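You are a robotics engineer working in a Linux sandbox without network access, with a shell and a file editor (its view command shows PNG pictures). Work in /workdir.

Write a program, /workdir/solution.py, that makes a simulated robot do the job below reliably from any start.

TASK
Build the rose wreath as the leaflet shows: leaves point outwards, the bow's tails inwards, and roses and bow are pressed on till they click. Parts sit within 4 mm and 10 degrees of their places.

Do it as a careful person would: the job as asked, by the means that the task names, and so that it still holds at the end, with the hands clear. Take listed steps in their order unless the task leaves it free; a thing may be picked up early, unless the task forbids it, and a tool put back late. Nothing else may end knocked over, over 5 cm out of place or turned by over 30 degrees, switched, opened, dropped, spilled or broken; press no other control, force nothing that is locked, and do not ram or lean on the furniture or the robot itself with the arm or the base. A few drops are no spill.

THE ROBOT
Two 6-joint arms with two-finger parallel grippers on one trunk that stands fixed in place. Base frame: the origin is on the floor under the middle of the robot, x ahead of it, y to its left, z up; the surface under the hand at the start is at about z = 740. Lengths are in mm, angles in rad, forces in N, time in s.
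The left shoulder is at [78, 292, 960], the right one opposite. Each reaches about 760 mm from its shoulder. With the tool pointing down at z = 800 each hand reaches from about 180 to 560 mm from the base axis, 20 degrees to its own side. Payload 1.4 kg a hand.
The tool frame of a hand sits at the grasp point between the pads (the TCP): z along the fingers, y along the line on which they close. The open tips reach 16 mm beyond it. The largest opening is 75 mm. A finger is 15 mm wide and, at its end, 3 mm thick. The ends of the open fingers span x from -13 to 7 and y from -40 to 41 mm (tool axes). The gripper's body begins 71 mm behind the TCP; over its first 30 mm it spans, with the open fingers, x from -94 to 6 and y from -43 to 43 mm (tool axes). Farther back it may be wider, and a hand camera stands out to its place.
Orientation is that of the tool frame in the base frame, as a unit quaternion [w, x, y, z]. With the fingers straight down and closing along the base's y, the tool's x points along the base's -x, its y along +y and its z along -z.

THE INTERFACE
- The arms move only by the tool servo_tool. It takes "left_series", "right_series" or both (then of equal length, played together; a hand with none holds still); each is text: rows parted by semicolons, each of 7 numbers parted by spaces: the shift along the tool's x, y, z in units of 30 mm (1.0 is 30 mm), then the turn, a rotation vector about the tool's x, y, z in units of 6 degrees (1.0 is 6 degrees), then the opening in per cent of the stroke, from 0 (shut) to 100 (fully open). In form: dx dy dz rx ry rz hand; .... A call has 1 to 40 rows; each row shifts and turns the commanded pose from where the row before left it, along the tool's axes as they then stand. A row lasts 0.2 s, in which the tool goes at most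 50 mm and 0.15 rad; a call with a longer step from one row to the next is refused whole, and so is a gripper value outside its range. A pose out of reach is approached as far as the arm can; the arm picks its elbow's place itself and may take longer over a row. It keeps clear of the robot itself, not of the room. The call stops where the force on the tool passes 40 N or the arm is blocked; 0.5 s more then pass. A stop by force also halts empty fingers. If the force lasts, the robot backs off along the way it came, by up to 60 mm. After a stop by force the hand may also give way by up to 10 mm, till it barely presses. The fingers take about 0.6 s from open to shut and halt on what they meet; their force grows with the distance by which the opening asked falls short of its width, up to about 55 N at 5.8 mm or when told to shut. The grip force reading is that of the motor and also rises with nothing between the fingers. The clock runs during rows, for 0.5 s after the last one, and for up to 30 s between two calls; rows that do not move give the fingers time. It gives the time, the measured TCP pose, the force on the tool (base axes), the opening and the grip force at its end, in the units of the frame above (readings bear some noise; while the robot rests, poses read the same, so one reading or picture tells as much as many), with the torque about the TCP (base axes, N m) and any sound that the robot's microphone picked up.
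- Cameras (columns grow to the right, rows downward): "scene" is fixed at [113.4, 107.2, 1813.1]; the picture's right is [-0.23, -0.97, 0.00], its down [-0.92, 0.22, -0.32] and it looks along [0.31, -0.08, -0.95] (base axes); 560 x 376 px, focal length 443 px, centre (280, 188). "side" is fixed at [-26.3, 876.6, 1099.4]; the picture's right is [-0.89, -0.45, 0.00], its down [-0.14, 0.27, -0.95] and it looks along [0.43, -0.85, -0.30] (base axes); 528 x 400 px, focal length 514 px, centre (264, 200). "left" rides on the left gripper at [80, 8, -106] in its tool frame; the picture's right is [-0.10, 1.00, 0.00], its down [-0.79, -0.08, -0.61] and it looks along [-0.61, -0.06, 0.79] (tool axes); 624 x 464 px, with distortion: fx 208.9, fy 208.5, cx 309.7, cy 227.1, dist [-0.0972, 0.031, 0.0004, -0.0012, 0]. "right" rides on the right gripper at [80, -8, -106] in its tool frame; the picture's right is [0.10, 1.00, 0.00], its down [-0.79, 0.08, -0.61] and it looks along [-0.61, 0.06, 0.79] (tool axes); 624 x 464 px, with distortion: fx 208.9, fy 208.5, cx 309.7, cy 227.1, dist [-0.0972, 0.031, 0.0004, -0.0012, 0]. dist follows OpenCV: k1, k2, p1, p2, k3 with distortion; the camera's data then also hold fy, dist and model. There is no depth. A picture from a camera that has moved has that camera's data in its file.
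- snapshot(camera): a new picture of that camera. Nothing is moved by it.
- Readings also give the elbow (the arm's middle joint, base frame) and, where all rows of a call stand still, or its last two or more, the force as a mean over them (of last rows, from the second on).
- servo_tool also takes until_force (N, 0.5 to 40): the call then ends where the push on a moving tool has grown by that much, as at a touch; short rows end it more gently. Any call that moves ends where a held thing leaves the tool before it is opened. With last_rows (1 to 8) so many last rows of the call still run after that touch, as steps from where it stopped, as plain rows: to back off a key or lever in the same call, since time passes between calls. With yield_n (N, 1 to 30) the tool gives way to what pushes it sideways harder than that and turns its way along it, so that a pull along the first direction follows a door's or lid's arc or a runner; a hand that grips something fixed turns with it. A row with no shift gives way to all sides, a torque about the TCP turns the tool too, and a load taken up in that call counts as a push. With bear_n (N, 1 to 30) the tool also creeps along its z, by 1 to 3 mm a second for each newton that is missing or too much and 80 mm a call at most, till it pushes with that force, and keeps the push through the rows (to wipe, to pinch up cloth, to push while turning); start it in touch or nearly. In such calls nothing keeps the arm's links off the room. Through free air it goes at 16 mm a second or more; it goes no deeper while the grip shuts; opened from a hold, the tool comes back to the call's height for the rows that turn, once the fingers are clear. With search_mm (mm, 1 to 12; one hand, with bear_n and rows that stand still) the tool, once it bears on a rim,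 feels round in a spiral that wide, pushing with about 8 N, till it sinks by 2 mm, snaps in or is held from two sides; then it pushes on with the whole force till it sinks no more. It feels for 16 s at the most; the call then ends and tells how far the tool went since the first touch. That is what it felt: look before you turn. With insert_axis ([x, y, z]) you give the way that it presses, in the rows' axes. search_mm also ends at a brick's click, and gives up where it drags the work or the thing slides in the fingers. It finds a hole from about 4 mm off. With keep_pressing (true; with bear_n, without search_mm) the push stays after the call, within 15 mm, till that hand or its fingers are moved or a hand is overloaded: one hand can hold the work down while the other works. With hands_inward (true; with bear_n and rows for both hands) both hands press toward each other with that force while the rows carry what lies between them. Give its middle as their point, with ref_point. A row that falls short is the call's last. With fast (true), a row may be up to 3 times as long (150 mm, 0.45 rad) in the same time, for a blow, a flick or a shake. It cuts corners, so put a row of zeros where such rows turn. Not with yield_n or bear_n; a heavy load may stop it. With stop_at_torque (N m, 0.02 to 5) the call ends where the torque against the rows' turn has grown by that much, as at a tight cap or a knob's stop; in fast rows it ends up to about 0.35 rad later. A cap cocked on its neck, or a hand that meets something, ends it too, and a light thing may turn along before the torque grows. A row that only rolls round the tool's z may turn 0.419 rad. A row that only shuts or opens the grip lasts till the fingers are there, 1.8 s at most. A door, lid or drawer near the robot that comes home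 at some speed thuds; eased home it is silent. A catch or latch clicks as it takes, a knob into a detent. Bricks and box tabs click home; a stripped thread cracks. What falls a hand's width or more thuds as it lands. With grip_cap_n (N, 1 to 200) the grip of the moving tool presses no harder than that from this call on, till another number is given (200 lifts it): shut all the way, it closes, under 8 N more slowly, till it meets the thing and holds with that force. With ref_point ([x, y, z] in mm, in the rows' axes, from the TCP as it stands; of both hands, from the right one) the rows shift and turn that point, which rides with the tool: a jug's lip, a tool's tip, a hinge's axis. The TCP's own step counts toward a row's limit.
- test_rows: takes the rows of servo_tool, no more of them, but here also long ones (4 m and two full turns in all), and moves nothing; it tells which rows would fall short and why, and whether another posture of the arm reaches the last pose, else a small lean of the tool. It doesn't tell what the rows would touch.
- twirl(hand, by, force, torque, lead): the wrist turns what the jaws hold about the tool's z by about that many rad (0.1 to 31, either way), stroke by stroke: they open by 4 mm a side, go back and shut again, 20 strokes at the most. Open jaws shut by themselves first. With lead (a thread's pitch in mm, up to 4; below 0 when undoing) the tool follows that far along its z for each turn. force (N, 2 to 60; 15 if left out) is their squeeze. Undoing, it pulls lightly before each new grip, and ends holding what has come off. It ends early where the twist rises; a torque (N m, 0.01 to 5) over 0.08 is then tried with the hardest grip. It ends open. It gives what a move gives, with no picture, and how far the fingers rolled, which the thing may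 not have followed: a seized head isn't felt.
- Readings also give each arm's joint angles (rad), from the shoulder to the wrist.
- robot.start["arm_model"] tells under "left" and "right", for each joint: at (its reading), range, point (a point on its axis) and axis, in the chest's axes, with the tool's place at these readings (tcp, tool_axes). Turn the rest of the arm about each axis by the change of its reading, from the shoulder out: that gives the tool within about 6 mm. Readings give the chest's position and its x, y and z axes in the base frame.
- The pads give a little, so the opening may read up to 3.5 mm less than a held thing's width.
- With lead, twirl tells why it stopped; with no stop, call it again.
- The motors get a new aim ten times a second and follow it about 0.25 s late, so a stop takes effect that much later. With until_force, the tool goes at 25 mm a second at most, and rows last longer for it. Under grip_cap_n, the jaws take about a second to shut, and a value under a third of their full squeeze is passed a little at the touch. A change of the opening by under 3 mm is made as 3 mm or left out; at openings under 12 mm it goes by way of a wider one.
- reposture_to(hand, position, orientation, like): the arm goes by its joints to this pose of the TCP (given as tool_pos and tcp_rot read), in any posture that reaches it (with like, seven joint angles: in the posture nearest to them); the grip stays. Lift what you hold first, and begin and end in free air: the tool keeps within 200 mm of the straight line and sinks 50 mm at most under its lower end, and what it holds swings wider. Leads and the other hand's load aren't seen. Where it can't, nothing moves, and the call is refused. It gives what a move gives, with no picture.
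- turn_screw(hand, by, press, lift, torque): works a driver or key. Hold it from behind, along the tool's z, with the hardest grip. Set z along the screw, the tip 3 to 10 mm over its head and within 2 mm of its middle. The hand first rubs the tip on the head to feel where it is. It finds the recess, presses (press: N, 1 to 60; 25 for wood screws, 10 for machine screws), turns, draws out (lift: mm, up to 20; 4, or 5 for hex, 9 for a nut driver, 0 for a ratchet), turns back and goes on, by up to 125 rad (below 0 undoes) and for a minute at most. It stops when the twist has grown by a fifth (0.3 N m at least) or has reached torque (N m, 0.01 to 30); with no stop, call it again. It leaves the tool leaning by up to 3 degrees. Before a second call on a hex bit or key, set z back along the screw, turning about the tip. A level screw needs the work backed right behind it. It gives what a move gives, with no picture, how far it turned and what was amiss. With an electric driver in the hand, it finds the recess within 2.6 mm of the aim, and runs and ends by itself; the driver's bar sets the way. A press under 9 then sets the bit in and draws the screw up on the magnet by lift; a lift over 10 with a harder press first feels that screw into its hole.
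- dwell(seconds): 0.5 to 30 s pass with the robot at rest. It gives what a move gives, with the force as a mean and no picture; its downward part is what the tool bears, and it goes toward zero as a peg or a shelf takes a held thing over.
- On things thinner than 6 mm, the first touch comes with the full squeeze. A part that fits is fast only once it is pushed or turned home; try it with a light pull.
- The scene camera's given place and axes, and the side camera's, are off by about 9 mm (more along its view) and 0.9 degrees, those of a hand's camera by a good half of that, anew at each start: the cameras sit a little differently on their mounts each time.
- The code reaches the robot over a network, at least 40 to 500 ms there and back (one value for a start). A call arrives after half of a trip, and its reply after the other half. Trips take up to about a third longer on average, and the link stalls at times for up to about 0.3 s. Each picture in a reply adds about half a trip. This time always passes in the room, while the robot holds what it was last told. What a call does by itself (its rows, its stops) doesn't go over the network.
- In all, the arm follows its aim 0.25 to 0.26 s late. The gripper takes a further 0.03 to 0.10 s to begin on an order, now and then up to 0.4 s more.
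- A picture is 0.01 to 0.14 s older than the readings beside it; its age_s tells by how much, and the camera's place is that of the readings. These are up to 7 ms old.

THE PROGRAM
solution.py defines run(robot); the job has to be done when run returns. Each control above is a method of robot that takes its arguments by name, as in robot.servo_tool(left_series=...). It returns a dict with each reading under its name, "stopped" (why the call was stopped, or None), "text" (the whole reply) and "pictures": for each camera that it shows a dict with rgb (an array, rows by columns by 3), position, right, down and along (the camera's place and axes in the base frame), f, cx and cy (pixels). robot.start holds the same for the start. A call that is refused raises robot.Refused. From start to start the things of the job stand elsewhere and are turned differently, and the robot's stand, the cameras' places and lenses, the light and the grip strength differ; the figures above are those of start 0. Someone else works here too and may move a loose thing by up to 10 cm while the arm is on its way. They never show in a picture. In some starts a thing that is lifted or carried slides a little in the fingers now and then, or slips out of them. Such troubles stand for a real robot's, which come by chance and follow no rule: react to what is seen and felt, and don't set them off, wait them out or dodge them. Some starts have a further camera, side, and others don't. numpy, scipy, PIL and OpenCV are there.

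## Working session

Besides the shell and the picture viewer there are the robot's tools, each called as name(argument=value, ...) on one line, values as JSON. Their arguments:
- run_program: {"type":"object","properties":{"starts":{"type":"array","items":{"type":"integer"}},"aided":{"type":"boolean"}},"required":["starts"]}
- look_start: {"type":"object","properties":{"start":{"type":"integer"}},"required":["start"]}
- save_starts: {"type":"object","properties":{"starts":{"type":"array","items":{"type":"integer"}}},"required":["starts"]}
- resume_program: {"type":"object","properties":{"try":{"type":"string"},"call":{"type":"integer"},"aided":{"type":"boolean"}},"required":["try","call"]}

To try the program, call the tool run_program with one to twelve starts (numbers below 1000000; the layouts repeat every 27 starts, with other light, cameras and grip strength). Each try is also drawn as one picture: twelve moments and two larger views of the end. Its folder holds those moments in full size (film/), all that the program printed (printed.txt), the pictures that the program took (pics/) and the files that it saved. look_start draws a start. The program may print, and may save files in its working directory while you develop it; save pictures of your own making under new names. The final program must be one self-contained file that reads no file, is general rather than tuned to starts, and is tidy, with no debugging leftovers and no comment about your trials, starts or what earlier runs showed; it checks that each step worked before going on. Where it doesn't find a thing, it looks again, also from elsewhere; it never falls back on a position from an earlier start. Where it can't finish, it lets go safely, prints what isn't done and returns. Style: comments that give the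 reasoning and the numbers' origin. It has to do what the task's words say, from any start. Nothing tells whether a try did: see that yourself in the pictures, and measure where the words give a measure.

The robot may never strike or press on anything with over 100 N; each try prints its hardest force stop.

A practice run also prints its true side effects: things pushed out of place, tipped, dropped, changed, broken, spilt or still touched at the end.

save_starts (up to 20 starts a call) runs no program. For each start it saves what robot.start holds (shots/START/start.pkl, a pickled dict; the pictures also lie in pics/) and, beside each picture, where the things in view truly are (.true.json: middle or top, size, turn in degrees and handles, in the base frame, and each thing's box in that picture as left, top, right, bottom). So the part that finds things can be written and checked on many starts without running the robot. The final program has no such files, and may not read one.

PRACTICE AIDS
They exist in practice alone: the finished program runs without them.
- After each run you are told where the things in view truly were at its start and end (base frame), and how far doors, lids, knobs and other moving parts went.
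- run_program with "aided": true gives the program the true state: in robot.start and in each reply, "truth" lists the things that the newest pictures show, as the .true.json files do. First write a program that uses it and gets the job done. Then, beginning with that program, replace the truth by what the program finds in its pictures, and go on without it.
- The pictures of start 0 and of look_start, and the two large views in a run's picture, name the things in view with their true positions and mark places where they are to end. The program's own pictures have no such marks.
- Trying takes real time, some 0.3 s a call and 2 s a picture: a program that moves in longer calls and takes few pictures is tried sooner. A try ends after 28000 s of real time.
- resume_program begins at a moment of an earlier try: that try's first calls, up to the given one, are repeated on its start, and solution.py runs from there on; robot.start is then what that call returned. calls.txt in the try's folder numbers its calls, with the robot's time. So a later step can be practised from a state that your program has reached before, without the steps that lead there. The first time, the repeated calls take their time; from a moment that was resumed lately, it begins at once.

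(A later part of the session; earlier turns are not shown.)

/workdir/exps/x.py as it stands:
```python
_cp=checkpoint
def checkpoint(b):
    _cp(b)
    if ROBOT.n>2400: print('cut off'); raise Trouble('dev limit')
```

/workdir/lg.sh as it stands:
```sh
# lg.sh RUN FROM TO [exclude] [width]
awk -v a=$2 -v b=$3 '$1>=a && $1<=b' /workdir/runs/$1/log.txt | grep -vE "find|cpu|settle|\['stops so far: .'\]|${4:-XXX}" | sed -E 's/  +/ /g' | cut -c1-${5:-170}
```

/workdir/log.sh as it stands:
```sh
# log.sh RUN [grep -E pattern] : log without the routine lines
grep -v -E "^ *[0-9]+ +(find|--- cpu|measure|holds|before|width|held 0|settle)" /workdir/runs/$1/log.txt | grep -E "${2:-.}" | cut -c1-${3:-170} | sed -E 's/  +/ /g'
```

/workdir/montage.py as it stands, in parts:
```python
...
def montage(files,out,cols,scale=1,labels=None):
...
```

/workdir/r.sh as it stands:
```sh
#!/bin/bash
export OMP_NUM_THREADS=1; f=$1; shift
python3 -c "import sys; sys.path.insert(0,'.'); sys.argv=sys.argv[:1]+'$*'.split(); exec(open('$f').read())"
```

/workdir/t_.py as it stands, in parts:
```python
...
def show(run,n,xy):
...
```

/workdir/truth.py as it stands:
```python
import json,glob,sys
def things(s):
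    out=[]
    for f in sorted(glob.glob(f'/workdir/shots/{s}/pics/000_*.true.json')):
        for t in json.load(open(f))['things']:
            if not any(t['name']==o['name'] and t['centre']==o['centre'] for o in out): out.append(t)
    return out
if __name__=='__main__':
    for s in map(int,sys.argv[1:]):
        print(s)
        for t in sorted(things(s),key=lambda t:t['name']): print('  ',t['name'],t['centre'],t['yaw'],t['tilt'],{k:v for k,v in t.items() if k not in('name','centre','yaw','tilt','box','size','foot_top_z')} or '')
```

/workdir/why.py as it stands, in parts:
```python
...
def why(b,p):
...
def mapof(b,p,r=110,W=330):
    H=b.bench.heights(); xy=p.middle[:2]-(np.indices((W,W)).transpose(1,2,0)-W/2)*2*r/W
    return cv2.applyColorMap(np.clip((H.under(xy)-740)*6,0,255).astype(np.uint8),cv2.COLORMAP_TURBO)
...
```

```bash
cd /workdir && cat src/h_bench.py && cat src/b_arm.py
```

```text
# ---------------------------------------------------------------- the bench: moving about and looking

class Part:
    """One of the sixteen parts; once it sits on an arc, its pose follows that arc's."""

    def __init__(self, kind, T):
        self.kind, self.shape, self.host, self.local = kind, SHAPES[kind], None, T
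        self.seat, self.setbacks, self.pushes = None, 0, 0
        self.fumbles = 0  # failed attempts to take it up from where it lies
        self.failed = set()  # the arms and grips with which it could not be fitted
        self.stops = []  # the places where it has been put down
        self.missed = False  # whether the last picture on the way to it failed to show it

    @property
    def T(self):
        return self.local if self.host is None else self.host.T @ self.local

    @T.setter
    def T(self, T):
        self.local = T if self.host is None else inv(self.host.T) @ T

    @property
    def middle(self):
        return apply(self.T, self.shape.middle)


class Bench:
    """Both arms, and what is known of the table and the things on it."""

    def __init__(self, robot):
        self.robot = robot
        self.arms = [Arm(robot, "left"), Arm(robot, "right")]
        self.parts, self.ground, self.calibration, self.scene_pose = [], Heights(), None, None
        self.lost = {}  # for each kind, the last part that was not where it had been
        # For each camera, the colour of the table and, once it is known, that of the boards.
        self.tints = {name: (View(robot.start["pictures"][name]).wood,) for name in ("scene", "left", "right")}

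    def other(self, arm):
        return self.arms[arm is self.arms[0]]

    def nearest_arm(self, point):
        return min(self.arms, key=lambda arm: np.linalg.norm(arm.kin.foot - point[:2]))

    def things(self, *skipped):
        skipped += tuple(arm.load for arm in self.arms)
        return [(part.shape, part.T) for part in self.parts if part not in skipped]

    def around(self, point, *skipped, radius=190):
        return [(shape, T) for shape, T in self.things(*skipped) if np.linalg.norm(apply(T, shape.middle) - point) < radius]

    def heights(self, *skipped):
        return self.ground.including(self.things(*skipped))

    def airspace(self):
        """The heights for moving about: a part, 33 mm high, may lie anywhere, since things get moved unseen."""
        return Heights(np.maximum(self.heights().top, np.minimum(self.ground.top, BOARD_TOP) + 33))

    # ---- moving

    def route(self, arm, goal, heights, balls=None):
        """A free way to a pose, as legs of postures; if there is no direct one, the arm draws in on the way."""
        direct = self.hop(arm, arm.tool, goal, heights, balls)
        for turn in (0, 0.6, -0.6) if direct is None else ():
            hub = pose(rot_z(turn) @ TOOL_DOWN, [*arm.kin.foot + 230 * rot_z(turn)[:2, 0], 930])
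            second = self.hop(arm, hub, goal, heights, balls)
            first = second and self.hop(arm, arm.tool, hub, heights, balls)
            if first:
                return first + second
        return direct

    def hop(self, arm, start, goal, heights, balls):
        """The lowest free way between two poses: up, across with the joints turning evenly, and down."""
        seat, width = arm.seat(), max(arm.width, arm.opening * 0.75)
        least = min(-0.04, arm.room(start) - 0.01, arm.room(goal) - 0.01)
        low, high = sorted((start[2, 3], goal[2, 3]))
        for level in (low, high, *(high + rise for rise in (12, 25, 40, 60, 90, 130, 190))):
            first, last = (self.raised(arm, T, level) for T in (start, goal))
            ends = arm.kin.inverse(inv(seat) @ np.array([first, last]))
            if not arm.kin.reaches(ends[1]):
                continue
            count = int(np.abs((ends[1] - ends[0]) * [1, 1, 1, 0.8, 0.6, 0.6]).max() / 0.04) + 1
            swept = np.array([seat @ arm.kin.forward(q) for q in np.linspace(*ends, 2 * (count // 2) + 3)])
            even = swept.copy()
            even[:, 2, 3] = np.linspace(first[2, 3], last[2, 3], len(even))
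            for across in (even, swept):
                # The tool strays by about a centimetre on the move; the ends may lie closer than that beside something tall.
                free = heights.free(across, width, 12, 7)
                if level > high + 30:
                    close = np.linalg.norm(across[:, None, :3, 3] - across[[0, -1], :3, 3], axis=2).min(1) < 40
                    free[close] = heights.free(across[close], width, -4, 7)
                if arm.room(across).min() > least and free.all() and (not arm.load or heights.clears(across @ arm.hold, arm.load.shape.sparse, 14, 8).all()):
                    legs = [(start, first, line(start, first, 25)), (first, last, across[2::2]), (last, goal, line(last, goal, 25))]
                    legs = [arm.posture(leg) for A, B, leg in legs if gap(A, B)[0] + 100 * gap(A, B)[1] > 1]
                    berth = balls and min(30, apart(arm_balls(arm, arm.q), balls) - 12)
                    if not balls or all(apart(arm_balls(arm, q), balls) > berth for leg in legs for q in leg):
                        return legs
        return None

    def raised(self, arm, T, level):
        """A pose lifted to a level; an arm that is nearly stretched out draws in as it rises."""
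        rise, inward = max(0, level - T[2, 3]), unit(np.r_[arm.kin.foot - T[:2, 3], 0])
        options = np.array([shifted(T, rise * (UP + share * inward)) for share in (0, 0.25, 0.5, 0.8)])
        return options[np.minimum(arm.room(options), min(0, arm.room(T) - 0.01)).argmax()]

    def back_off(self, arm, heights, balls):
        """Rise out of a tight place, away from the other arm."""
        options = [line(arm.tool, shifted(arm.tool, 45.0 * way), 15) for way in grid([-2, -1, 0, 1, 2], [-2, -1, 0, 1, 2], [1, 2])]
        gaps = [min(apart(arm_balls(arm, q), balls) for q in arm.posture(path[2::2]))
                if arm.room(path[-1]) > 0 and heights.free(path[2:], arm.width).all() else -np.inf for path in options]
        if max(gaps) > min(30, apart(arm_balls(arm, arm.q), balls)):
            arm.go(options[np.argmax(gaps)][-1], step=20)

    def travel(self, arm, goal):
        """Bring an arm to a pose; the other one first makes way, unless it holds a part."""
        other, heights = self.other(arm), self.airspace()
        if not other.load and goal is not arm.parking:
            with contextlib.suppress(Trouble):
                self.park(other)
        balls = arm_balls(other, other.q)
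        legs = self.route(arm, goal, heights, balls)
        if legs is None:
            self.back_off(arm, heights, balls)
            legs = self.route(arm, goal, heights, balls)
        if legs is None:
            raise Trouble("no free way for the %s arm" % arm.side)
        for leg in legs:
            arm.follow(leg, rest=1)

    def park(self, arm):
        other = self.other(arm)
        if gap(arm.tool, arm.parking)[0] > 40:
            if not other.load and self.route(arm, arm.parking, self.airspace(), arm_balls(other, other.q)) is None:
                self.travel(other, other.parking)
            self.travel(arm, arm.parking)

    # ---- looking

    def snap(self, arm, learn=False):
        """A picture by a hand's camera; the boards' edges in it can refine the calibration."""
        reply = self.robot.snapshot(camera=arm.side)
        picture = reply["pictures"][arm.side]
        arm.note(camera_pose(picture) @ inv(arm.mount))
        view = View(picture, arm.camera(arm.q, arm.slack)[0], *self.tints[arm.side])
        view.arm, view.q, view.slack, view.width = arm, arm.q, arm.slack, arm.width
        view = view.behind([(hand_shape(round(each.width)), each.tool) for each in self.arms])
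        if learn:
            self.calibration.measure(view.behind(self.things()))
            self.calibration.solve(1)
            view.T = arm.camera(arm.q, arm.slack)[0]
        note(self, view, reply)  #DEV
        return view

    def overview(self):
        """A picture by the scene camera, with both arms out of its way."""
        for arm in self.arms:
            self.park(arm)
        return View(self.robot.snapshot(camera="scene")["pictures"]["scene"], self.scene_pose, *self.tints["scene"])

    def viewpoints(self, arm, targets, distances, wish, heights, ahead):
        """Free poses from which the camera sees some points, the best first.

        wish gives the cost of each direction to look from, and ahead the postures that the other arm is going to take."""
        target, other, sightlines = targets.mean(0), self.other(arm), self.heights()
        R = leaning(arm, target, grid(np.arange(-0.5, 1.3, 0.2), np.arange(-0.9, 0.91, 0.3), np.arange(-1.8, 1.9, 0.36)))
        # The fingers hide the lower half of the picture; these directions lie in the upper one.
        sights = [distance * unit(np.array([a, b, 1.0])) for distance in distances for a in (-0.3, -0.12) for b in (-0.5, 0, 0.5)]
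        T = np.concatenate([stack(R, target - R @ (arm.eye[:3, 3] + sight)) for sight in sights])
        T = T[arm.room(T) > 0.06]
        T = T[heights.free(T, 75, 20, 12)]
        if not len(T):
            return
        eyes, postures = (T @ arm.eye)[:, :3, 3], arm.posture(T)
        rays = targets[:, None] + (eyes[:, None] - targets)[:, :, None] * np.linspace(0.2, 1, 12)[:, None]
        blocked = rays[..., 2] < sightlines.under(rays, 4)
        balls = arm_balls(other, other.q)
        if other.load:  # the balls are made smaller, as what they hold has gaps
            blocked |= (np.linalg.norm(rays[..., None, :] - balls[0][1:], axis=-1) < 0.75 * balls[1][1:]).any(-1)
        hidden = blocked.any(2).mean(1)
        costs = wish(unit(eyes - target)) + np.linalg.norm(eyes - target, axis=1) / 250 + 0.08 * np.abs(postures - arm.q).max(1) + 4 * hidden
        claimed = [np.concatenate(column) for column in zip(balls, *(arm_balls(other, q) for q in ahead))]
        for i in np.argsort(costs):
            if hidden[i] < 0.65 and (not other.load or apart(arm_balls(arm, postures[i]), claimed) > 28):
                self.last = costs[i], hidden[i], np.linalg.norm(eyes[i] - target), unit(eyes[i] - target)  #DEV
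                yield T[i]

    def stand(self, targets, wish, arms, distances=(165, 215, 290), ahead=()):
        """Bring the first of some arms that can see some points to its viewpoint, and give that arm."""
        heights = self.airspace()
        for arm in arms:
            other = self.other(arm)
            for T in itertools.islice(self.viewpoints(arm, np.reshape(targets, (-1, 3)), distances, wish, heights, ahead), 0, 24, 4):
                if self.route(arm, T, heights, other.load and arm_balls(other, other.q)) is not None:
                    self.travel(arm, T)
                    return arm
        raise Trouble("no viewpoint")

    def close_views(self, point, count=2, earlier=()):
        """Pictures of a point from steeply above, and then from other sides.

        A leaf may show edge on in the first two; the later ones are by either arm, and never quite the same twice."""
        arm, views = self.nearest_arm(point), list(earlier)
        for number in range(len(views), len(views) + count):
            had = unit(np.reshape([view.T[:3, 3] - point for view in views], (-1, 3)))
            height, weight = (0.9, 3) if number == 0 else (0.65, 1) if number == 1 else (RANDOM.uniform(0.35, 0.8), 3)
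            wish = lambda ways: 3 * np.maximum(ways @ had.T - 0.6, 0).sum(1) + weight * np.abs(ways[:, 2] - height)
            arms = [self.other(arm), arm] if number > 1 and RANDOM.random() < 0.5 else [arm, self.other(arm)]
            views.append(self.snap(self.stand(point, wish, arms), learn=True))
        return views[len(earlier):]

    # ---- getting to know the table

    def calibrate(self):
        """Find the two boards from above, learn the arms' errors from pictures of them, and map the table."""
        for arm in self.arms:
            arm.errors = Arm.USUAL.copy()
            arm.swing(arm.parking)
        scene, turns = self.overview(), np.arange(-24, 25, 2) * DEG
        first = find_board(scene, (280, -560), (620, 680), turns)[1]
        sides = ((-620, first[1] - 380), (first[1] + 380, 740))  # the gap between the boards is wider than the wreath
        second = max((find_board(scene, (280, low), (620, high), turns) for low, high in sides if low < high), key=lambda found: found[0])[1]
        boards = sorted((first, second), key=lambda place: -place[1])
        self.calibration, views = Calibration(self.arms, boards), []
        for arm, own in zip(self.arms, boards):
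            for between_boards, distance, roll, out, side in Calibration.POSTURES:
                target = np.r_[np.mean(boards, 0)[:2] if between_boards else own[:2], TABLE]
                R = leaning(arm, target, grid(out + np.arange(0, 0.8, 0.1), [side * arm.sign], [roll * arm.sign]))
                T = stack(R, target - R @ (arm.eye[:3, 3] + distance * np.array([-0.2, 0, 0.98])))
                for reachable in T[arm.room(T) > 0.1][:1]:
                    arm.swing(reachable)
                    views.append(self.snap(arm))
            arm.swing(arm.parking)
            views.append(self.snap(arm))
        self.calibration.start(views)
        boards = self.calibration.boards
        guesses = [Guess(BOARD, lying(place), loose(1e-3, 1e-5), [scene], trust=on_top) for place in boards]
        fit(guesses, (12, 8, 5, 3, 2, 2), [loose(12, 0.016)])
        scene.T = self.scene_pose = guesses[0].views[0].T
        points = np.vstack([apply(lying(place, BOARD_TOP), at_height(grid(*[np.arange(-100, 101, 8)] * 2), 0)) for place in boards])
        for name, own in (("scene", [scene]), *((arm.side, [view for view in views if view.arm is arm]) for arm in self.arms)):
            board = np.median(np.concatenate([view.board_tints(points) for view in own]))
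            self.tints[name] = np.median([view.wood for view in own], 0), board
            for view in own:
                view.board = board
        self.ground = map_table([scene] + views, boards)
        for arm in self.arms:  # no picture shows the table under a parked hand, but there is room, as the hand is there
            under = self.ground.within(arm.parking[:3, 3], 200)
            self.ground.top[under] = np.minimum(self.ground.top, np.maximum(Heights().top, arm.parking[2, 3] - 60))[under]
        return [scene] + views

    def missing(self):
        return [kind for kind, count in STOCK.items() for _ in range(count - sum(part.kind == kind for part in self.parts))]

    def recount(self, views):
        """Find missing parts in some pictures; whatever is doubtful in them gets a closer look."""
        find_parts(views, self.ground, self.things, self.missing, self.close_views, lambda kind, T: self.parts.append(Part(kind, T)))

    def hunt(self):
        """Look all over the table for missing parts."""
        views, boards = [self.overview()], self.calibration.boards
        for y in np.linspace(boards[0, 1] + 130, boards[1, 1] - 190, 4):
            for x in boards[:, 0].mean() + np.array([-130, 170]):
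                point = np.array([x, y, BOARD_TOP]) + np.r_[RANDOM.uniform(-30, 30, 2), 0]
                with contextlib.suppress(Trouble):
                    views.append(self.snap(self.stand(point, lambda ways: 3 - 3 * ways[:, 2], [self.nearest_arm(point)], (270, 330)), learn=True))
        self.recount(views)

    def inspect(self, part, hints=()):
        """Measure a loose part's pose from near by, and give the pictures; if it is not there any more, look for it."""
        views = self.close_views(part.middle)
        for last in (False, True):
            near = [view.behind(self.around(part.middle, part)) for view in views]
            quality, _, T = search([part.kind], part.middle, 25 if last else 12, near, self.heights(part), [part.T, *hints])
            mark(views, "look %.2f" % quality, (part.kind, T))  #DEV
            if quality > (FOUND if last else SURE):
                part.T = T
                return views
            if not last:
                views += self.close_views(part.middle, 2, views)
        self.parts.remove(part)
        self.lost[part.kind] = part
        self.recount(views)
        raise Trouble("the %s is not where it was" % NAMES[part.kind])
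# ---------------------------------------------------------------- the arms

class Trouble(Exception):
    """A step did not work; it is begun again from a fresh look."""


FAILURES = (Trouble, ValueError, IndexError, cv2.error)  # the last three come from a fit or a choice with nothing to go by


class Arm:
    """One arm: where its tool truly is, and how to bring it to a place in spite of the friction in its joints."""

    BIAS = np.array([0.0, 2.0, 3.0, 0.0, 0.0, 0.0]) / 1000  # the middle of each joint's friction band, reading minus command
    STIFFNESS = np.array([80.0, 80, 80, 20, 10, 10])  # N m per rad, from the torques read while pressing
    STILL = np.array([0.7, 0.7, 1.0, 1.5, 2.0, 4.0]) / 1000  # smaller joint moves (0.3 mm at the tool) are left out
    # The errors of the readings, as usual value and spread: six numbers each for the joints' zeros, their backlash
    # and their sag per metre of lever, and for the seats of the shoulder and of the camera.
    USUAL = np.r_[np.zeros(6), -0.003, -0.002, -0.0005, -0.0005, -0.0013, -0.0008, np.zeros(18)]
    SPREAD = np.r_[[0.04] * 6, [0.0007] * 6, 1e-6, 0.02, 0.05, 0.05, 0.02, 1e-6,
                   4, 3, 4, 0.006, 0.018, 0.006, 5, 5, 6, 0.007, 0.007, 0.007]

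    def __init__(self, robot, side):
        self.robot, self.side, self.sign = robot, side, 1 if side == "left" else -1
        self.kin = Kinematics(robot.start["arm_model"][side], np.array(robot.start["chest position"]))
        self.shoulder = pose(None, [*self.kin.foot, self.kin.shoulder[1]])
        self.errors = self.USUAL.copy()
        self.slack = np.zeros(6)  # the side of its backlash on which each joint lies, -1 to 1
        self.opening = 100.0
        self.load = self.grasp = None  # the part in the fingers, and the grasp's number
        self.hold = self.anchor = None  # its pose in the tool frame: as last seen, and as it was last known from all sides
        self.dropped = self.clicked = False
        self.parking = pose(rot_z(0.9 * self.sign) @ TOOL_DOWN, [200, 520 * self.sign, 930])  # out of the scene camera's way
        self.q = None
        self.take(robot.start)
        self.command = self.read
        self.mount = inv(self.read) @ camera_pose(robot.start["pictures"][side])

    # ---- where it is

    def take(self, reply):
        self.reply = reply
        w, x, y, z = reply[self.side + "_tcp_rot"]
        self.note(pose(Rotation.from_quat([x, y, z, w]).as_matrix(), reply[self.side + "_tool_pos"]))
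        self.width = reply[self.side + "_width"]
        self.force = np.array(reply.get(self.side + "_mean force", reply[self.side + "_ft_force"]))
        self.clicked |= bool(re.search("snap|click", str(reply.get("heard"))))

    def note(self, read):
        q = self.kin.inverse(read)
        if self.q is not None:
            self.slack = np.clip(self.slack + (q - self.q) / 0.004, -1, 1)
        self.read, self.q = read, q

    def seat(self):
        return self.shoulder @ small(self.errors[18:24]) @ inv(self.shoulder)

    def bends(self, q, slack):
        """What each of the joints' 18 errors is multiplied by."""
        return np.array([np.ones(6), slack, self.kin.jacobian(q)[2] / 1000])

    def bend(self, q, slack):
        return (self.bends(q, slack) * self.errors[:18].reshape(3, 6)).sum(0)

    @property
    def tool(self):
        return self.seat() @ self.kin.forward(self.q + self.bend(self.q, self.slack))

    @property
    def eye(self):
        """The camera in the tool frame."""
        return self.mount @ small(self.errors[24:])

    def camera(self, q, slack):
        """The camera's true pose at these readings, and its move for a unit of each error."""
        bends, seat = self.bends(q, slack), self.seat()
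        tool, points, axes = self.kin.chain(q + (bends * self.errors[:18].reshape(3, 6)).sum(0))
        T = seat @ tool @ self.eye
        joints = screws(axes @ seat[:3, :3].T, apply(seat, points), T[:3, 3])
        return T, np.hstack([*(joints * bends[:, None]), freedoms(self.shoulder, T[:3, 3]), freedoms(T, T[:3, 3])])

    def posture(self, T):
        """Readings at which the tool truly has this pose (or these poses), without the backlash."""
        q = self.kin.inverse(inv(self.seat()) @ T)
        return q - self.bend(np.reshape(q, (-1, 6))[-1], np.zeros(6))

    def room(self, T):
        return self.kin.margin(self.posture(T))

    # ---- moving

    def band(self, q):
        """A joint only starts once its command leads by enough to break its friction, so it rests within a band round the command.

        These are the half widths, from steps to and fro; they grow with the weight that the shoulder and the wrist bear."""
        angles = (q - self.kin.at) * self.kin.signs
        upper, pitch, side = np.abs(np.sin([angles[1], angles[1:4].sum(), angles[4]]))
        return np.array([7, 16 + 14 * upper, 15, 11 + 9.5 * pitch, 11 + 8 * side, 10.5]) / 1000

    def send(self, poses, lag=50.0):
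        """Play commanded poses, cut into rows within the limits of 50 mm and 0.15 rad; the tool may stay behind by lag."""
        rows = [self.command]
        for T in poses:
            start = rows[-1]
            distance, angle = gap(start, T)
            count = int(max(distance / 48, angle / 0.145)) + 1
            rows += [between(start, T, (i + 1) / count) for i in range(count)]
        for begin in range(1, len(rows), 40):
            series, command = [], self.command
            for T in rows[begin:begin + 40]:
                step = inv(command) @ T
                move = np.r_[step[:3, 3].round(1), rotvec(step[:3, :3]).round(3)]  # the robot keeps no finer steps
                series.append(" ".join(f"{x:.6f}" for x in [*move[:3] / 30, *move[3:] / (6 * DEG), self.opening]))
                command = command @ small(move)
            try:
                self.take(self.robot.servo_tool(**{self.side + "_series": "; ".join(series)}))
            except self.robot.Refused as refusal:
                raise Trouble("a move was refused: %s" % refusal) from refusal
            self.command = command
            if self.reply["stopped"]:
                self.stopped(rows[begin - 1:])
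            if max(np.multiply(gap(self.read, self.command), [1, 300])) > lag:
                behind = (self.read - self.command)[:3, 3]
                # Either something holds the hand back, and the strain is to be taken off, or the robot has cut the rows short.
                if np.linalg.norm(behind) > 25 and self.force @ unit(behind) > 4 and "out of reach" not in self.reply["text"]:
                    self.send([self.read] * 3, np.inf)
                    raise Trouble("the %s arm is held up" % self.side)
                self.command = self.read
                raise Trouble("the %s arm fell short" % self.side)

    def stopped(self, rows):
        """After a stop the command is the measured pose, or lies on that row's line as far along as the tool got."""
        why, self.command = self.reply["stopped"], self.read
        told = re.search(r"row (\d+)", why)
        if told and "measured" not in why:
            start, end = rows[min(int(told[1]), len(rows) - 1) - 1:][:2]
            way = unit(end[:3, 3] - start[:3, 3])
            self.command = shifted(start, way * ((self.read - start)[:3, 3] @ way))
        self.dropped |= "left the tool" in why
        raise Trouble(why)

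    def follow(self, path, lead=1.0, rest=2, touching=False, trim=0.0):
        """Run through postures, each joint's command leading by its friction band, and by a trim if one is given."""
        if not self.kin.reaches(path[-1]):
            raise Trouble("a place is out of the %s arm's reach" % self.side)
        before, band = self.q, self.band(path[-1])
        held = np.clip(self.kin.inverse(self.command) - self.q + self.BIAS, -0.6 * band, 0.6 * band)
        poses, way, run = [], np.zeros(6), np.zeros(6)
        for q in path:
            moves = np.abs(q - before) > self.STILL
            turned = moves & (np.sign(q - before) != way)
            way = np.where(moves, np.sign(q - before), way)
            run = np.where(turned, 0, run) + np.where(moves, np.abs(q - before), 0)
            before = np.where(moves, q, before)
            poses.append(self.kin.forward(before - self.BIAS + np.where(way == 0, held, lead * way * band + trim)))
        self.send(poses + poses[-1:] * rest)
        # The command is not reported.  A joint that has run rests at the edge of its band, which shows it.
        aim = self.kin.inverse(self.command)
        miss = self.q - self.BIAS + way * band - aim
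        self.command = self.kin.forward(aim + np.where(run > 0.03, np.where(np.abs(miss) > 0.015, 0.7, 0.25) * miss, 0) * (not touching))

    def go(self, T, within=None, step=40.0, touching=False, done=None):
        """Move along a straight line; with a tolerance, stop a little short and then settle."""
        if within is None or not self.near(T, 4):
            path = self.posture(line(self.tool, T, step))
            self.follow(path - self.errors[6:12] * np.sign(path[-1] - self.q), 1.0 if within is None else 0.85, touching=touching)
        if within is not None:
            self.settle(T, within, done or (lambda: self.near(T, within)))

    def near(self, T, within):
        distance, angle = gap(self.tool, T)
        return max(distance, 70 * angle) < within

    def settle(self, T, within, done):
        """Nudge each joint's command till the tool is near enough; a joint that must turn back first crosses its band."""
        goal, moved, band = self.posture(T), np.ones(6, bool), self.band(self.q)
        for _ in range(10):
            if done() or not self.kin.reaches(goal):
                break
            miss = goal - self.q - self.errors[6:12] * self.slack
            if _ > 5: say("      settle", (miss * 1000).round(), ((self.kin.inverse(self.command) - self.q + self.BIAS) * 1000).round(), self.force)  #DEV
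            lead = self.kin.inverse(self.command) - self.q + self.BIAS
            way, before = np.sign(miss), self.q
            pushed = np.maximum(way * lead + np.abs(miss) * 0.8 + np.where(moved, 0, 0.12 * band), 0.6 * band + 0.6 * np.abs(miss))
            wanted = np.abs(miss) > self.STILL * within * 1.2
            lead = np.where(wanted, way * np.minimum(pushed, 1.7 * band + np.abs(miss)), np.clip(lead, -0.6 * band, 0.6 * band))
            aim = self.kin.forward(self.q - self.BIAS + lead)
            self.send([between(self.command, aim, 0.7)] + [aim] * 3)
            moved = ~wanted | (way * (self.q - before) > 0.3 * np.abs(miss))

    def stroke(self, A, B, trim):
        """Move slowly from one pose to another; gives the trim that would have ended it exactly there."""
        path = self.posture(line(A, B, 3))
        self.follow(path, touching=True, trim=trim)
        return trim + path[-1] - self.q

    def swoop(self, point):
        """How a point in the hand moves for a turn of the shoulder that takes it down."""
        _, joints, axes = self.kin.chain(self.q)
        return np.cross(axes[1], point - joints[1])

    def sink(self, point, depth):
        """Lower a point in the hand by the shoulder alone, till it is so much deeper or is held up.

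        The way is slanted, but true to 0.3 mm; if all joints take part, their friction bends it by 1 to 3 mm."""
        rest, band, lever = self.q, self.band(self.q)[1], -self.swoop(point)[2]
        own, sunk, lead = apply(inv(self.tool), point), 0.0, 0.8 * band
        while sunk < depth - 0.7 and lead < 1.7 * band + depth / lever:
            step, before = min(depth - sunk, 4.0), sunk
            lead += step / lever
            aim = self.kin.forward(rest - self.BIAS + lead * np.eye(6)[1])
            self.send([between(self.command, aim, 0.7)] + [aim] * 3)
            sunk = (point - apply(self.tool, own))[2]
            say("      sink %.1f lead %.0f" % (sunk, lead * 1000), self.force)  #DEV
            if before > 1.2 and sunk - before < 0.25 * step:
                break

    def swing(self, T):
        """Move with all joints turning evenly, which never leaves their ranges."""
        goal = self.posture(T)
        count = int(np.abs((goal - self.q) * [1, 1, 1, 0.8, 0.6, 0.6]).max() / 0.07) + 1
        self.follow(np.linspace(self.q, goal, count + 1)[1:])

    def grip(self, width):
        self.opening = np.clip(width / 0.75, 0, 100)
        self.send([self.command] * 5, np.inf)

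    def strain(self, point, force):
        """How far each joint's command has to lie past its place for the hand to push on a point with a force."""
        read, joints, axes = self.kin.chain(self.q)
        return force @ screws(axes, joints, apply(read @ inv(self.tool), point))[:3] / 1000 / self.STIFFNESS

    def press(self, point, forces):
        """Push a point of the held part straight down, harder and harder, till it clicks; strained so, the wrist does not tilt."""
        rest, strain = self.q, self.strain(point, -UP)
        with contextlib.suppress(Trouble):  # so far from its command, the arm may be stopped as blocked
            for force in forces:
                if not self.clicked:
                    self.send([self.kin.forward(rest + force * strain)] * 5, np.inf)
                    say('      press', force, self.force.round(1), ((self.q - rest) * 1000).round(), self.reply.get("heard"))  #DEV
        self.send([self.kin.forward(rest)] * 4)
```

```bash
cd /workdir && ls runs | grep -E "start(12|39|66|93|120)$"; ./log.sh 062_start120 "FETCH|plan|push|width|SETBACK|BRING" 170 | tail -60
```

```text
056_start12
059_start93
062_start120
1152 push 21.6 instead of inf right [ 772.4 -243.1 746.1] [ 3.6 24.7 0. ] [ 0.9 0.1 -0.5]
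1174 FETCH white [ 794. -214. 756.8] tilt 178
1179 SETBACK no grasp for the white rose
1179 FETCH white [ 795.4 -215.1 756.1] tilt 179
1183 push 22.9 instead of inf right [ 776.8 -189.2 746.1] [ 11.7 -33. 0. ] [ 0.9 0.1 -0.5]
1205 FETCH white [ 800.6 -231.4 757.3] tilt 179
1210 SETBACK no grasp for the white rose
1210 FETCH white [ 801.7 -234.9 758.6] tilt 179
1214 push 22.8 instead of inf right [ 779.5 -216.9 746.1] [ 7.7 -23.8 0. ] [ 0.9 0.1 -0.5]
1236 FETCH white [ 806.1 -243.1 757.7] tilt 177
1241 SETBACK no grasp for the white rose
1241 FETCH white [ 803.9 -243.9 757.4] tilt 179
1245 push 23.7 instead of inf right [ 775.6 -234.4 746.1] [ 15.2 -19.9 0. ] [ 0.9 0.1 -0.5]
1264 FETCH white [ 810.7 -252.4 757.7] tilt 179
1269 SETBACK no grasp for the white rose
1269 FETCH white [ 803.2 -253. 757.8] tilt 179
1273 push 23.0 instead of inf right [ 778.6 -235.4 746.1] [ 10. -22.9 0. ] [ 0.9 0.1 -0.5]
1295 FETCH white [ 808.4 -262.5 757.8] tilt 179
1300 SETBACK no grasp for the white rose
1300 FETCH white [ 806.4 -259.3 757.3] tilt 178
1304 push 23.2 instead of inf right [ 790.4 -231.8 744.2] [ 7.1 -34.3 0. ] [ 0.9 0. -0.5]
1331 FETCH white [ 810.1 -275.9 758.2] tilt 180
1336 SETBACK no grasp for the white rose
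1336 FETCH white [ 813.2 -278.6 758.2] tilt 179
1340 push 26.2 instead of inf right [ 791. -301.7 744.2] [ 9.3 28.5 0. ] [ 0.9 0. -0.5]
1357 FETCH white [ 815.4 -268.6 758.1] tilt 180
1363 SETBACK no grasp for the white rose
1363 FETCH white [ 809.3 -274.1 757.9] tilt 179
1367 push 23.4 instead of inf right [ 786.4 -290.2 746.1] [ 5.3 24.4 0. ] [ 0.9 0. -0.5]
1384 FETCH white [ 811. -266.5 757.2] tilt 179
1389 SETBACK no grasp for the white rose
1389 FETCH white [ 808.6 -269.4 757.8] tilt 179
1393 push 22.9 instead of inf right [ 788.2 -245.2 744.2] [ 11.1 -33.2 0. ] [ 0.9 0. -0.5]
1416 FETCH white [ 814.5 -286.6 757.9] tilt 179
1421 SETBACK no grasp for the white rose
1421 FETCH white [ 813.1 -284.9 757.8] tilt 179
1425 push 26.6 instead of inf right [ 795.5 -310.6 744.2] [ 5. 29.6 0. ] [ 0.9 0. -0.5]
1447 FETCH white [ 814. -273.2 758.2] tilt 180
1452 SETBACK no grasp for the white rose
1452 FETCH white [ 809.7 -275. 757.1] tilt 179
1456 push 25.3 instead of inf right [ 788.9 -296.8 744.2] [ 8.4 28.8 0. ] [ 0.9 0. -0.5]
1478 FETCH white [ 813.3 -266.8 758.2] tilt 179
1483 SETBACK no grasp for the white rose
1483 FETCH white [ 811.6 -272. 758.5] tilt 180
1487 push 22.4 instead of inf right [ 785.2 -257.5 744.2] [ 10.4 -22.7 0. ] [ 0.9 0. -0.5]
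1513 FETCH white [ 812.3 -274.8 757.7] tilt 179
1518 SETBACK no grasp for the white rose
1518 FETCH white [ 810.9 -275.6 757.5] tilt 179
1522 push inf instead of inf
1522 SETBACK no grasp for the white rose
1522 FETCH white [ 812.8 -275.1 757.7] tilt 179
1526 push 22.6 instead of inf right [ 789.9 -251.9 744.2] [ 9. -28.6 0. ] [ 0.9 0. -0.5]
1548 FETCH white [ 813.9 -283.7 758.3] tilt 179
1553 push inf instead of inf
1553 SETBACK no grasp for the white rose
1553 FETCH white [ 813.2 -281.4 758.9] tilt 177
1557 push 21.8 instead of inf right [ 789.2 -267.1 744.2] [ 8.8 -23.4 0. ] [ 0.9 0. -0.5]
1583 FETCH white [ 816.9 -284.8 759.2] tilt 176
1590 push inf instead of inf
1590 SETBACK no grasp for the white rose
```

```bash
cd /workdir && python3 truth.py 12 | head -30; for r in 056_start12 059_start93 062_start120; do echo == $r; ./log.sh $r "FETCH white|plan|push|width|SETBACK|BRING" 170 | grep -A6 "FETCH white .* tilt 1[6-8]" | head -30; done
```

```text
12
   leaf sprig [482.0, -10.0, 742.0] -19.0 34 
   leaf sprig [577.0, -310.0, 759.0] 0.0 3 
   leaf sprig [610.0, -471.0, 742.0] 176.0 34 
   leaf sprig [429.0, -102.0, 742.0] -17.0 34 
   leaf sprig [388.0, -516.0, 742.0] -118.0 34 
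   looped wreath arc [617.0, -67.0, 751.0] 125.0 0 
   plain wreath arc [600.0, 117.0, 751.0] -175.0 0 
   plain wreath arc [546.0, 271.0, 765.0] -102.0 0 
   plain wreath arc [480.0, 285.0, 765.0] -102.0 0 
   satin bow [437.0, 146.0, 754.0] -50.0 9 
   wreath rose [468.0, -482.0, 756.0] -101.0 0 
   wreath rose [367.0, -258.0, 756.0] 119.0 0 
   wreath rose [502.0, -310.0, 770.0] -90.0 0 
   wreath rose [545.0, -460.0, 756.0] 172.0 0 
   wreath rose [730.0, -249.0, 756.0] -156.0 180 
   wreath rose [691.0, -396.0, 756.0] 93.0 0 
== 056_start12
1072 FETCH white [ 734.6 -228.3 757.9] tilt 177
1077 plan 20.1 right grip 1 cost 1.1 lean 54 room 0.19 at [ 737.6 -228.2 757.1]
1085 BRING 18.1 seat None [ 466. -280.3 778.3] lean 43 room 0.24
1093 FETCH white [ 480.1 -258.7 776.9] tilt 82
1098 plan 7.1 right grip 0 cost 0.6 lean 29 room 0.28 at [ 480.1 -255.8 775.5]
1117 BRING 6.2 seat None [ 467.8 -259.5 790.6] lean 49 room 0.64
1125 FETCH white [ 479.9 -259.7 775.5] tilt 18
1135 plan 0.7 right grip 0 cost 0.0 lean 30 room 0.38 at [ 473.9 -258.3 768.8]
1147 BRING 0.6 seat (2, 0) [506.8 -6. 776.8] lean 29 room 0.22
1207 plan 5.3 right grip 1 cost 0.6 lean 38 room 0.28 at [431.6 159.9 753.3]
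1218 BRING 4.3 seat None [ 488.8 -271.3 783.6] lean 30 room 0.72
1229 plan 0.5 right grip 0 cost 0.5 lean 0 room 0.47 at [ 477. -271.3 767.7]
1238 BRING 0.0 seat (0, 0) [366.5 -75.2 785.7] lean 5 room 0.61
== 059_start93
1253 FETCH white [ 737.1 -228.5 756.8] tilt 180
1258 plan 20.8 right grip 1 cost 1.1 lean 52 room 0.17 at [ 735.7 -228. 757. ]
1277 BRING 19.5 seat None [ 453.7 -341.4 778.8] lean 45 room 0.52
1284 FETCH white [ 465.2 -319.1 775. ] tilt 82
1289 plan 5.6 right grip 0 cost 2.0 lean 40 room 0.27 at [ 462.3 -314.2 776.3]
1300 BRING 2.1 seat (2, 0) [508. -22.6 779.4] lean 54 room 0.21
1419 peg pushed [-2.8 2.1 2.2]
== 062_start120
1012 FETCH white [ 735.3 -231.6 757.4] tilt 179
1018 plan 26.0 right grip 1 cost 5.4 lean 59 room 0.04 at [ 734. -227.7 758.7]
1030 SETBACK the white rose was not gripped well
1030 FETCH white [ 733.3 -229.4 757.3] tilt 180
1035 plan 27.1 right grip 1 cost 5.4 lean 59 room 0.19 at [ 737.3 -227.9 757.6]
1054 SETBACK the white rose was not gripped well
1054 FETCH white [ 737.5 -228.4 756.3] tilt 180
1059 push 17.7 instead of 27.3 right [ 707.6 -229.8 743.5] [31.8 14.6 0. ] [ 0.6 0.1 -0.8]
1077 FETCH white [ 757.1 -219. 756.8] tilt 179
1082 push 18.8 instead of inf right [ 728. -219.5 743.9] [ 25.4 -15.9 0. ] [ 0.7 0.1 -0.7]
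1100 FETCH white [ 770.5 -229.3 757.3] tilt 179
1105 push 19.4 instead of inf right [ 744.4 -237. 743.9] [18.1 23.9 0. ] [ 0.7 0.1 -0.7]
1124 FETCH white [ 780.4 -212.2 757.1] tilt 180
1129 push 20.2 instead of inf right [ 751.6 -215.1 743.9] [ 24.1 -17.8 0. ] [ 0.7 0.1 -0.7]
1147 FETCH white [ 794.2 -226.2 757.8] tilt 179
1152 push 21.6 instead of inf right [ 772.4 -243.1 746.1] [ 3.6 24.7 0. ] [ 0.9 0.1 -0.5]
1174 FETCH white [ 794. -214. 756.8] tilt 178
1179 SETBACK no grasp for the white rose
1179 FETCH white [ 795.4 -215.1 756.1] tilt 179
1183 push 22.9 instead of inf right [ 776.8 -189.2 746.1] [ 11.7 -33. 0. ] [ 0.9 0.1 -0.5]
1205 FETCH white [ 800.6 -231.4 757.3] tilt 179
1210 SETBACK no grasp for the white rose
1210 FETCH white [ 801.7 -234.9 758.6] tilt 179
1214 push 22.8 instead of inf right [ 779.5 -216.9 746.1] [ 7.7 -23.8 0. ] [ 0.9 0.1 -0.5]
1236 FETCH white [ 806.1 -243.1 757.7] tilt 177
1241 SETBACK no grasp for the white rose
1241 FETCH white [ 803.9 -243.9 757.4] tilt 179
1245 push 23.7 instead of inf right [ 775.6 -234.4 746.1] [ 15.2 -19.9 0. ] [ 0.9 0.1 -0.5]
1264 FETCH white [ 810.7 -252.4 757.7] tilt 179
1269 SETBACK no grasp for the white rose
```

```bash
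cd /workdir && cat t_.py && cat why.py | head -60 && cat src/f_space.py
```

```text
from why import *
import time
def show(run,n,xy):
    b=state(run,n) if n else last_state(run); p=min([p for p in b.bench.parts if not p.seat],key=lambda p:np.linalg.norm(p.middle[:2]-xy))
    for a in b.bench.arms: a.load=None
    b.obstacle=None
    ways,pl=b.planner(p,True); t=time.time(); arm,g,T=pl.plan(); cost=pl.cost; G=pl.grasps; more=''
    if arm:
        c,_,U,seat=pl.deliver(arm,np.array([g]),G.held[[g]],np.zeros(1)); P=U@inv(G.held[g].astype(float)); more='%s g%d/%.1f lean %.0f -> %s %s yaw %.0f tilt %.0f'%(arm.side,G.grip[g],G.costs[g],180-tilt_of(T)/DEG,seat,P[:3,3].round(),heading_of(P)/DEG,tilt_of(P)/DEG)
    print(run,n,p.kind,p.middle.round(),'T%.0f yaw %.0f'%(tilt_of(p.T)/DEG,heading_of(p.T)/DEG),'seats',sorted({w[0].quarter for w in ways}),'spots',len(pl.spots),'%.1f (%.1fs)'%(cost,time.time()-t),more or why(b,p))
    return b,p,pl
if __name__=='__main__':
    for a in (('051_start7',1021,[556,-234]),('051_start7',1049,[556,-234]),('051_start7',1164,[378,-49]),('051_start7',1280,[688,-129]),('051_start5',0,[577,-96]),('051_start4',0,[735,-133])): show(*a)
from check import *
def why(b,p):
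    g=grasps_of(p.kind); H=b.bench.heights(p); out=[]
    for arm in b.bench.arms:
        T=(p.T@g.turns[:,None]@g.tools).reshape(-1,4,4).astype(np.float32); n=np.tile(np.arange(len(g.tools)),len(g.turns))
        e=np.isfinite(effort(arm,T,g.widths[n],-0.04)); T,n=T[e],n[e]
        if not len(n): continue
        o=g.opening(n); ok=np.isfinite(o); T,n,o=T[ok],n[ok],o[ok]
        h=np.isfinite(hindrance(T,o,g.widths[n],H,0)); h2=np.isfinite(hindrance(T,o,g.widths[n],H,1.1))
        for k in np.unique(g.grip[n]):
            m=g.grip[n]==k; out.append('%s g%d %d/%d/%d %s'%(arm.side[0],k,m.sum(),(h&m).sum(),(h2&m).sum(),'%.1f'%g.costs[n[h2&m]].min() if (h2&m).any() else ''))
    return '; '.join(out)
def mapof(b,p,r=110,W=330):
    H=b.bench.heights(); xy=p.middle[:2]-(np.indices((W,W)).transpose(1,2,0)-W/2)*2*r/W
    return cv2.applyColorMap(np.clip((H.under(xy)-740)*6,0,255).astype(np.uint8),cv2.COLORMAP_TURBO)
if __name__=='__main__':
    ims=[]
    for a in sys.argv[1:]:
        run,x,y=a.split(','); b=remapped(run); p=min(b.bench.parts,key=lambda p:np.linalg.norm(p.middle[:2]-[int(x),int(y)]))
        print(a,why(b,p)); ims.append(mapof(b,p))
    montage(ims,'tmp/a.png',4)
# ---------------------------------------------------------------- room to move

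def stack(R, p):
    """Poses from stacks of rotations and places."""
    T = np.zeros(np.broadcast_shapes(np.shape(R)[:-2], np.shape(p)[:-1]) + (4, 4))
    T[..., :3, :3], T[..., :3, 3], T[..., 3, 3] = R, p, 1
    return T


def spread_out(T, points):
    """The same points carried by each pose of a stack."""
    return points.astype(np.float32) @ T[:, :3, :3].transpose(0, 2, 1).astype(np.float32) + T[:, None, :3, 3].astype(np.float32)


def grid(*axes):
    return np.stack(np.meshgrid(*axes, indexing="ij"), -1).reshape(-1, len(axes))


def batches(items, size):
    return np.array_split(items, len(items) // size + 1)


def finger_back(z):
    """The tool's x at a finger's sloping back; its straight front is at 7 and its end at z = 16."""
    return np.interp(z, [-64, -45, -20, 4, 16], [-94.5, -56.5, -34.5, -13.5, -7])


def finger_points(depths, spacing):
    """Points on both faces of both fingers of a shut gripper."""
    return np.array([[x, side * y, z] for z in depths for side in (-1, 1)
                     for x in np.linspace(finger_back(z), 7, int((7 - finger_back(z)) / spacing) + 2)
                     for y in (0.01, np.interp(z, [-64, -45, -20, 4, 16], [24, 21, 8, 4.5, 3]))])


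TIPS = finger_points((16, 12, 7, 1, -5, -11), 5)
PLATES = finger_points((-21, -33, -45, -55, -64), 14)
BODY = np.vstack([grid(np.linspace(-94, 6, 8), np.linspace(-45, 45, 7), [-72]),  # the rail
                  *(circle(radius, z, 14, (-44, 0)) for radius, z in ((45, -95), (32, -115), (50, -138), (62, -160), (62, -195))),
                  grid(np.linspace(0, 70, 6), [0], [-111]),  # the camera's rod, and its cube of 24 mm
                  grid([-12, 12], [-20, 0, 20], [-12, 12]) @ rot_y(-0.66).T + [87.3, 0, -115.5]])
WRIST = np.array([-44.0, 0, -166])  # a motor stands out from here, away from the robot
# Balls that hold a hand, for keeping the two arms apart: x, y, z and radius.
BALLS = np.array([[0, 0, 0, 42], [-25, 0, -42, 62], [-44, 0, -85, 70], [*WRIST, 70], [35, 0, -111, 25], [87, 0, -115, 28]])


def arm_balls(arm, q):
    tool, joints, axes = arm.kin.chain(q)
    joints[1:4] -= np.outer((joints[1:4] - joints[0]) @ axes[1], axes[1])
    across = np.cross(UP, unit(joints[3] - joints[0]))
    over = unit(np.cross(joints[3] - joints[2], across))  # the forearm runs above the line of its joints
    motor = apply(tool, WRIST) + 65 * unit(np.cross(tool[:3, 2], across))
    links = np.vstack([np.linspace(joints[1], joints[2], 5), np.linspace(joints[2], joints[3], 6) + 25 * over, joints[3], motor])
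    return np.vstack([apply(tool, BALLS[:, :3]), links]), np.r_[BALLS[:, 3], np.full(len(links), 52)]


def apart(first, second):
    """The gap between two sets of balls."""
    return (np.linalg.norm(first[0][:, None] - second[0], axis=2) - first[1][:, None] - second[1]).min()


class Heights:
    """The height of whatever stands on each spot of the table."""

    CELL, CORNER, SIZE = 2.0, np.array([60.0, -820.0]), np.array([450, 820])

    def __init__(self, top=None, table=None):
        if top is None:
            top = np.full(self.SIZE, TABLE, np.float32)
            top[:54] = 888  # the arms keep clear of the robot's own bar, which test_rows shows to end at x = 168
        self.top, self.table = top, table  # the second tells which spots belong to the work space on the table
        self.grown = {}

    def cells(self, points):
        return tuple(np.clip(((points[..., i] - self.CORNER[i]) / self.CELL + 0.5).astype(int), 0, self.SIZE[i] - 1) for i in (0, 1))

    def within(self, point, radius):
        return np.linalg.norm(np.moveaxis(np.indices(self.SIZE), 0, 2) * self.CELL + self.CORNER - point[:2], axis=2) < radius

    def including(self, things):
        top = self.top.copy()
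        for shape, T in things:
            points = apply(T, shape.surface)
            np.maximum.at(top, self.cells(points), points[:, 2])
        return Heights(np.maximum(top, cv2.medianBlur(top, 3)), self.table)

    def under(self, points, radius=0):
        """The greatest height within a radius of each point."""
        size = 2 * max(round(radius / self.CELL), 0) + 1
        if size not in self.grown:
            self.grown[size] = cv2.dilate(self.top, cv2.getStructuringElement(cv2.MORPH_ELLIPSE, (size, size)))
        return self.grown[size][self.cells(points)]

    def room(self, places, level):
        """How far from each place the top stays at a level."""
        flat = (np.abs(self.top - level) < 1) & self.table
        return self.CELL * cv2.distanceTransform(flat.astype(np.uint8), cv2.DIST_L2, 5)[self.cells(places)]

    def clears(self, T, points, beside, above, widths=None):
        """For each pose, whether these points keep their distances; widths opens points on the fingers."""
        world = spread_out(T, points)
        if widths is not None:
            world += np.sign(points[:, 1:2]).astype(np.float32) * (T[:, None, :3, 1] * np.reshape(widths, (-1, 1, 1)) / 2).astype(np.float32)
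        return (world[..., 2] - self.under(world, beside)).min(1, initial=np.inf) > above

    def free(self, T, widths, beside=0, above=0):
        """For each tool pose, whether the hand touches nothing; the distances add to the least ones."""
        motor = spread_out(T, WRIST[None])[:, 0] + 60 * unit([1, 0, 0] - T[:, :3, 2] * T[:, :1, 2])
        widths, free = np.broadcast_to(widths, len(T)), motor[:, 2] - self.under(motor, 56) > 45
        for points, side, top, opens in ((TIPS, 2, 1, True), (BODY, 8, 4, False), (PLATES, 8, 3, True)):
            free[free] = self.clears(T[free], points, side + beside, top + above, widths[free] if opens else None)
        return free
```

```bash
cd /workdir && ./lg.sh 062_start120 1012 1056 "settle" 200 | head -40; ls runs/062_start120 | head -20
```

```text
1012 measure [ 0.8 -0.2 0.9 -0.4 0. 0.2] [82. 59.] [124. 113.] ring 0.72 [ 0.4 -0.2 -0.1] [ 0.4 -0.1 -0.1] [ 0.8 -0.2 0. ] [ 0.7 0.1 -0. ]
1012 holds white 3 [ 0.2 -0.1 0.9] [ 0.1 0.4 -0.1]
1012 FETCH white [ 735.3 -231.6 757.4] tilt 179
1018 plan 26.0 right grip 1 cost 5.4 lean 59 room 0.04 at [ 734. -227.7 758.7]
1021 before [-0.7 -1.7 -1.4] [121.] [186.] 0.47
1028 width 34.8 26 [-0.7 1.4 0.5] [ 0.4 -0. -0.2]
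1030 SETBACK the white rose was not gripped well
1030 FETCH white [ 733.3 -229.4 757.3] tilt 180
1035 plan 27.1 right grip 1 cost 5.4 lean 59 room 0.19 at [ 737.3 -227.9 757.6]
1038 before [ 0.2 -0.5 -1.3] [136.] [187.] 0.42
1052 width 36.3 26 [ 2.3 -1.2 1.3] [-2.4 0. -1.4]
1054 SETBACK the white rose was not gripped well
1054 FETCH white [ 737.5 -228.4 756.3] tilt 180
calls.txt
film
film.png
log.txt
marks.pkl
pics
printed.txt
solution.py
state1012.pkl
state1030.pkl
state1054.pkl
state1077.pkl
state1100.pkl
state1124.pkl
state1147.pkl
state1174.pkl
state1179.pkl
state120.pkl
state1205.pkl
state1210.pkl
```

```bash
cd /workdir && export OMP_NUM_THREADS=1 && python3 build.py exps/dev.py exps/x.py >/dev/null; cat > tmp/q.py <<'E'
from t_ import *
ims=[]
for run,n in (('062_start120',1012),('059_start93',1253),('056_start12',1072)):
    try:
        b,p,pl=show(run,n,[735,-230]); print(why(b,p)); ims.append(mapof(b,p,200,400))
    except Exception as e: print(run,e)
montage(ims,'tmp/a.png',3)
E
./r.sh tmp/q.py; python3 seen.py 062_start120 300 1013-1030 4
```

```text
062_start120 1012 white [ 735. -232.  757.] T179 yaw 95 seats [2] spots 14 inf (1.2s) r g0 730/12/18 0.6; r g1 385/261/276 1.1
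r g0 730/12/18 0.6; r g1 385/261/276 1.1
059_start93 1253 white [ 737. -228.  757.] T180 yaw -29 seats [2] spots 14 20.8 (1.1s) right g1/1.1 lean 53 -> None [ 494. -274.  773.] yaw -30 tilt 82
r g0 704/6/10 2.2; r g1 362/225/239 1.1
056_start12 1072 white [ 735. -228.  758.] T177 yaw -153 seats [2] spots 14 21.1 (1.1s) right g1/1.1 lean 50 -> None [ 470. -273.  773.] yaw -30 tilt 82
r g0 816/0/12 0.6; r g1 378/245/249 1.1
```

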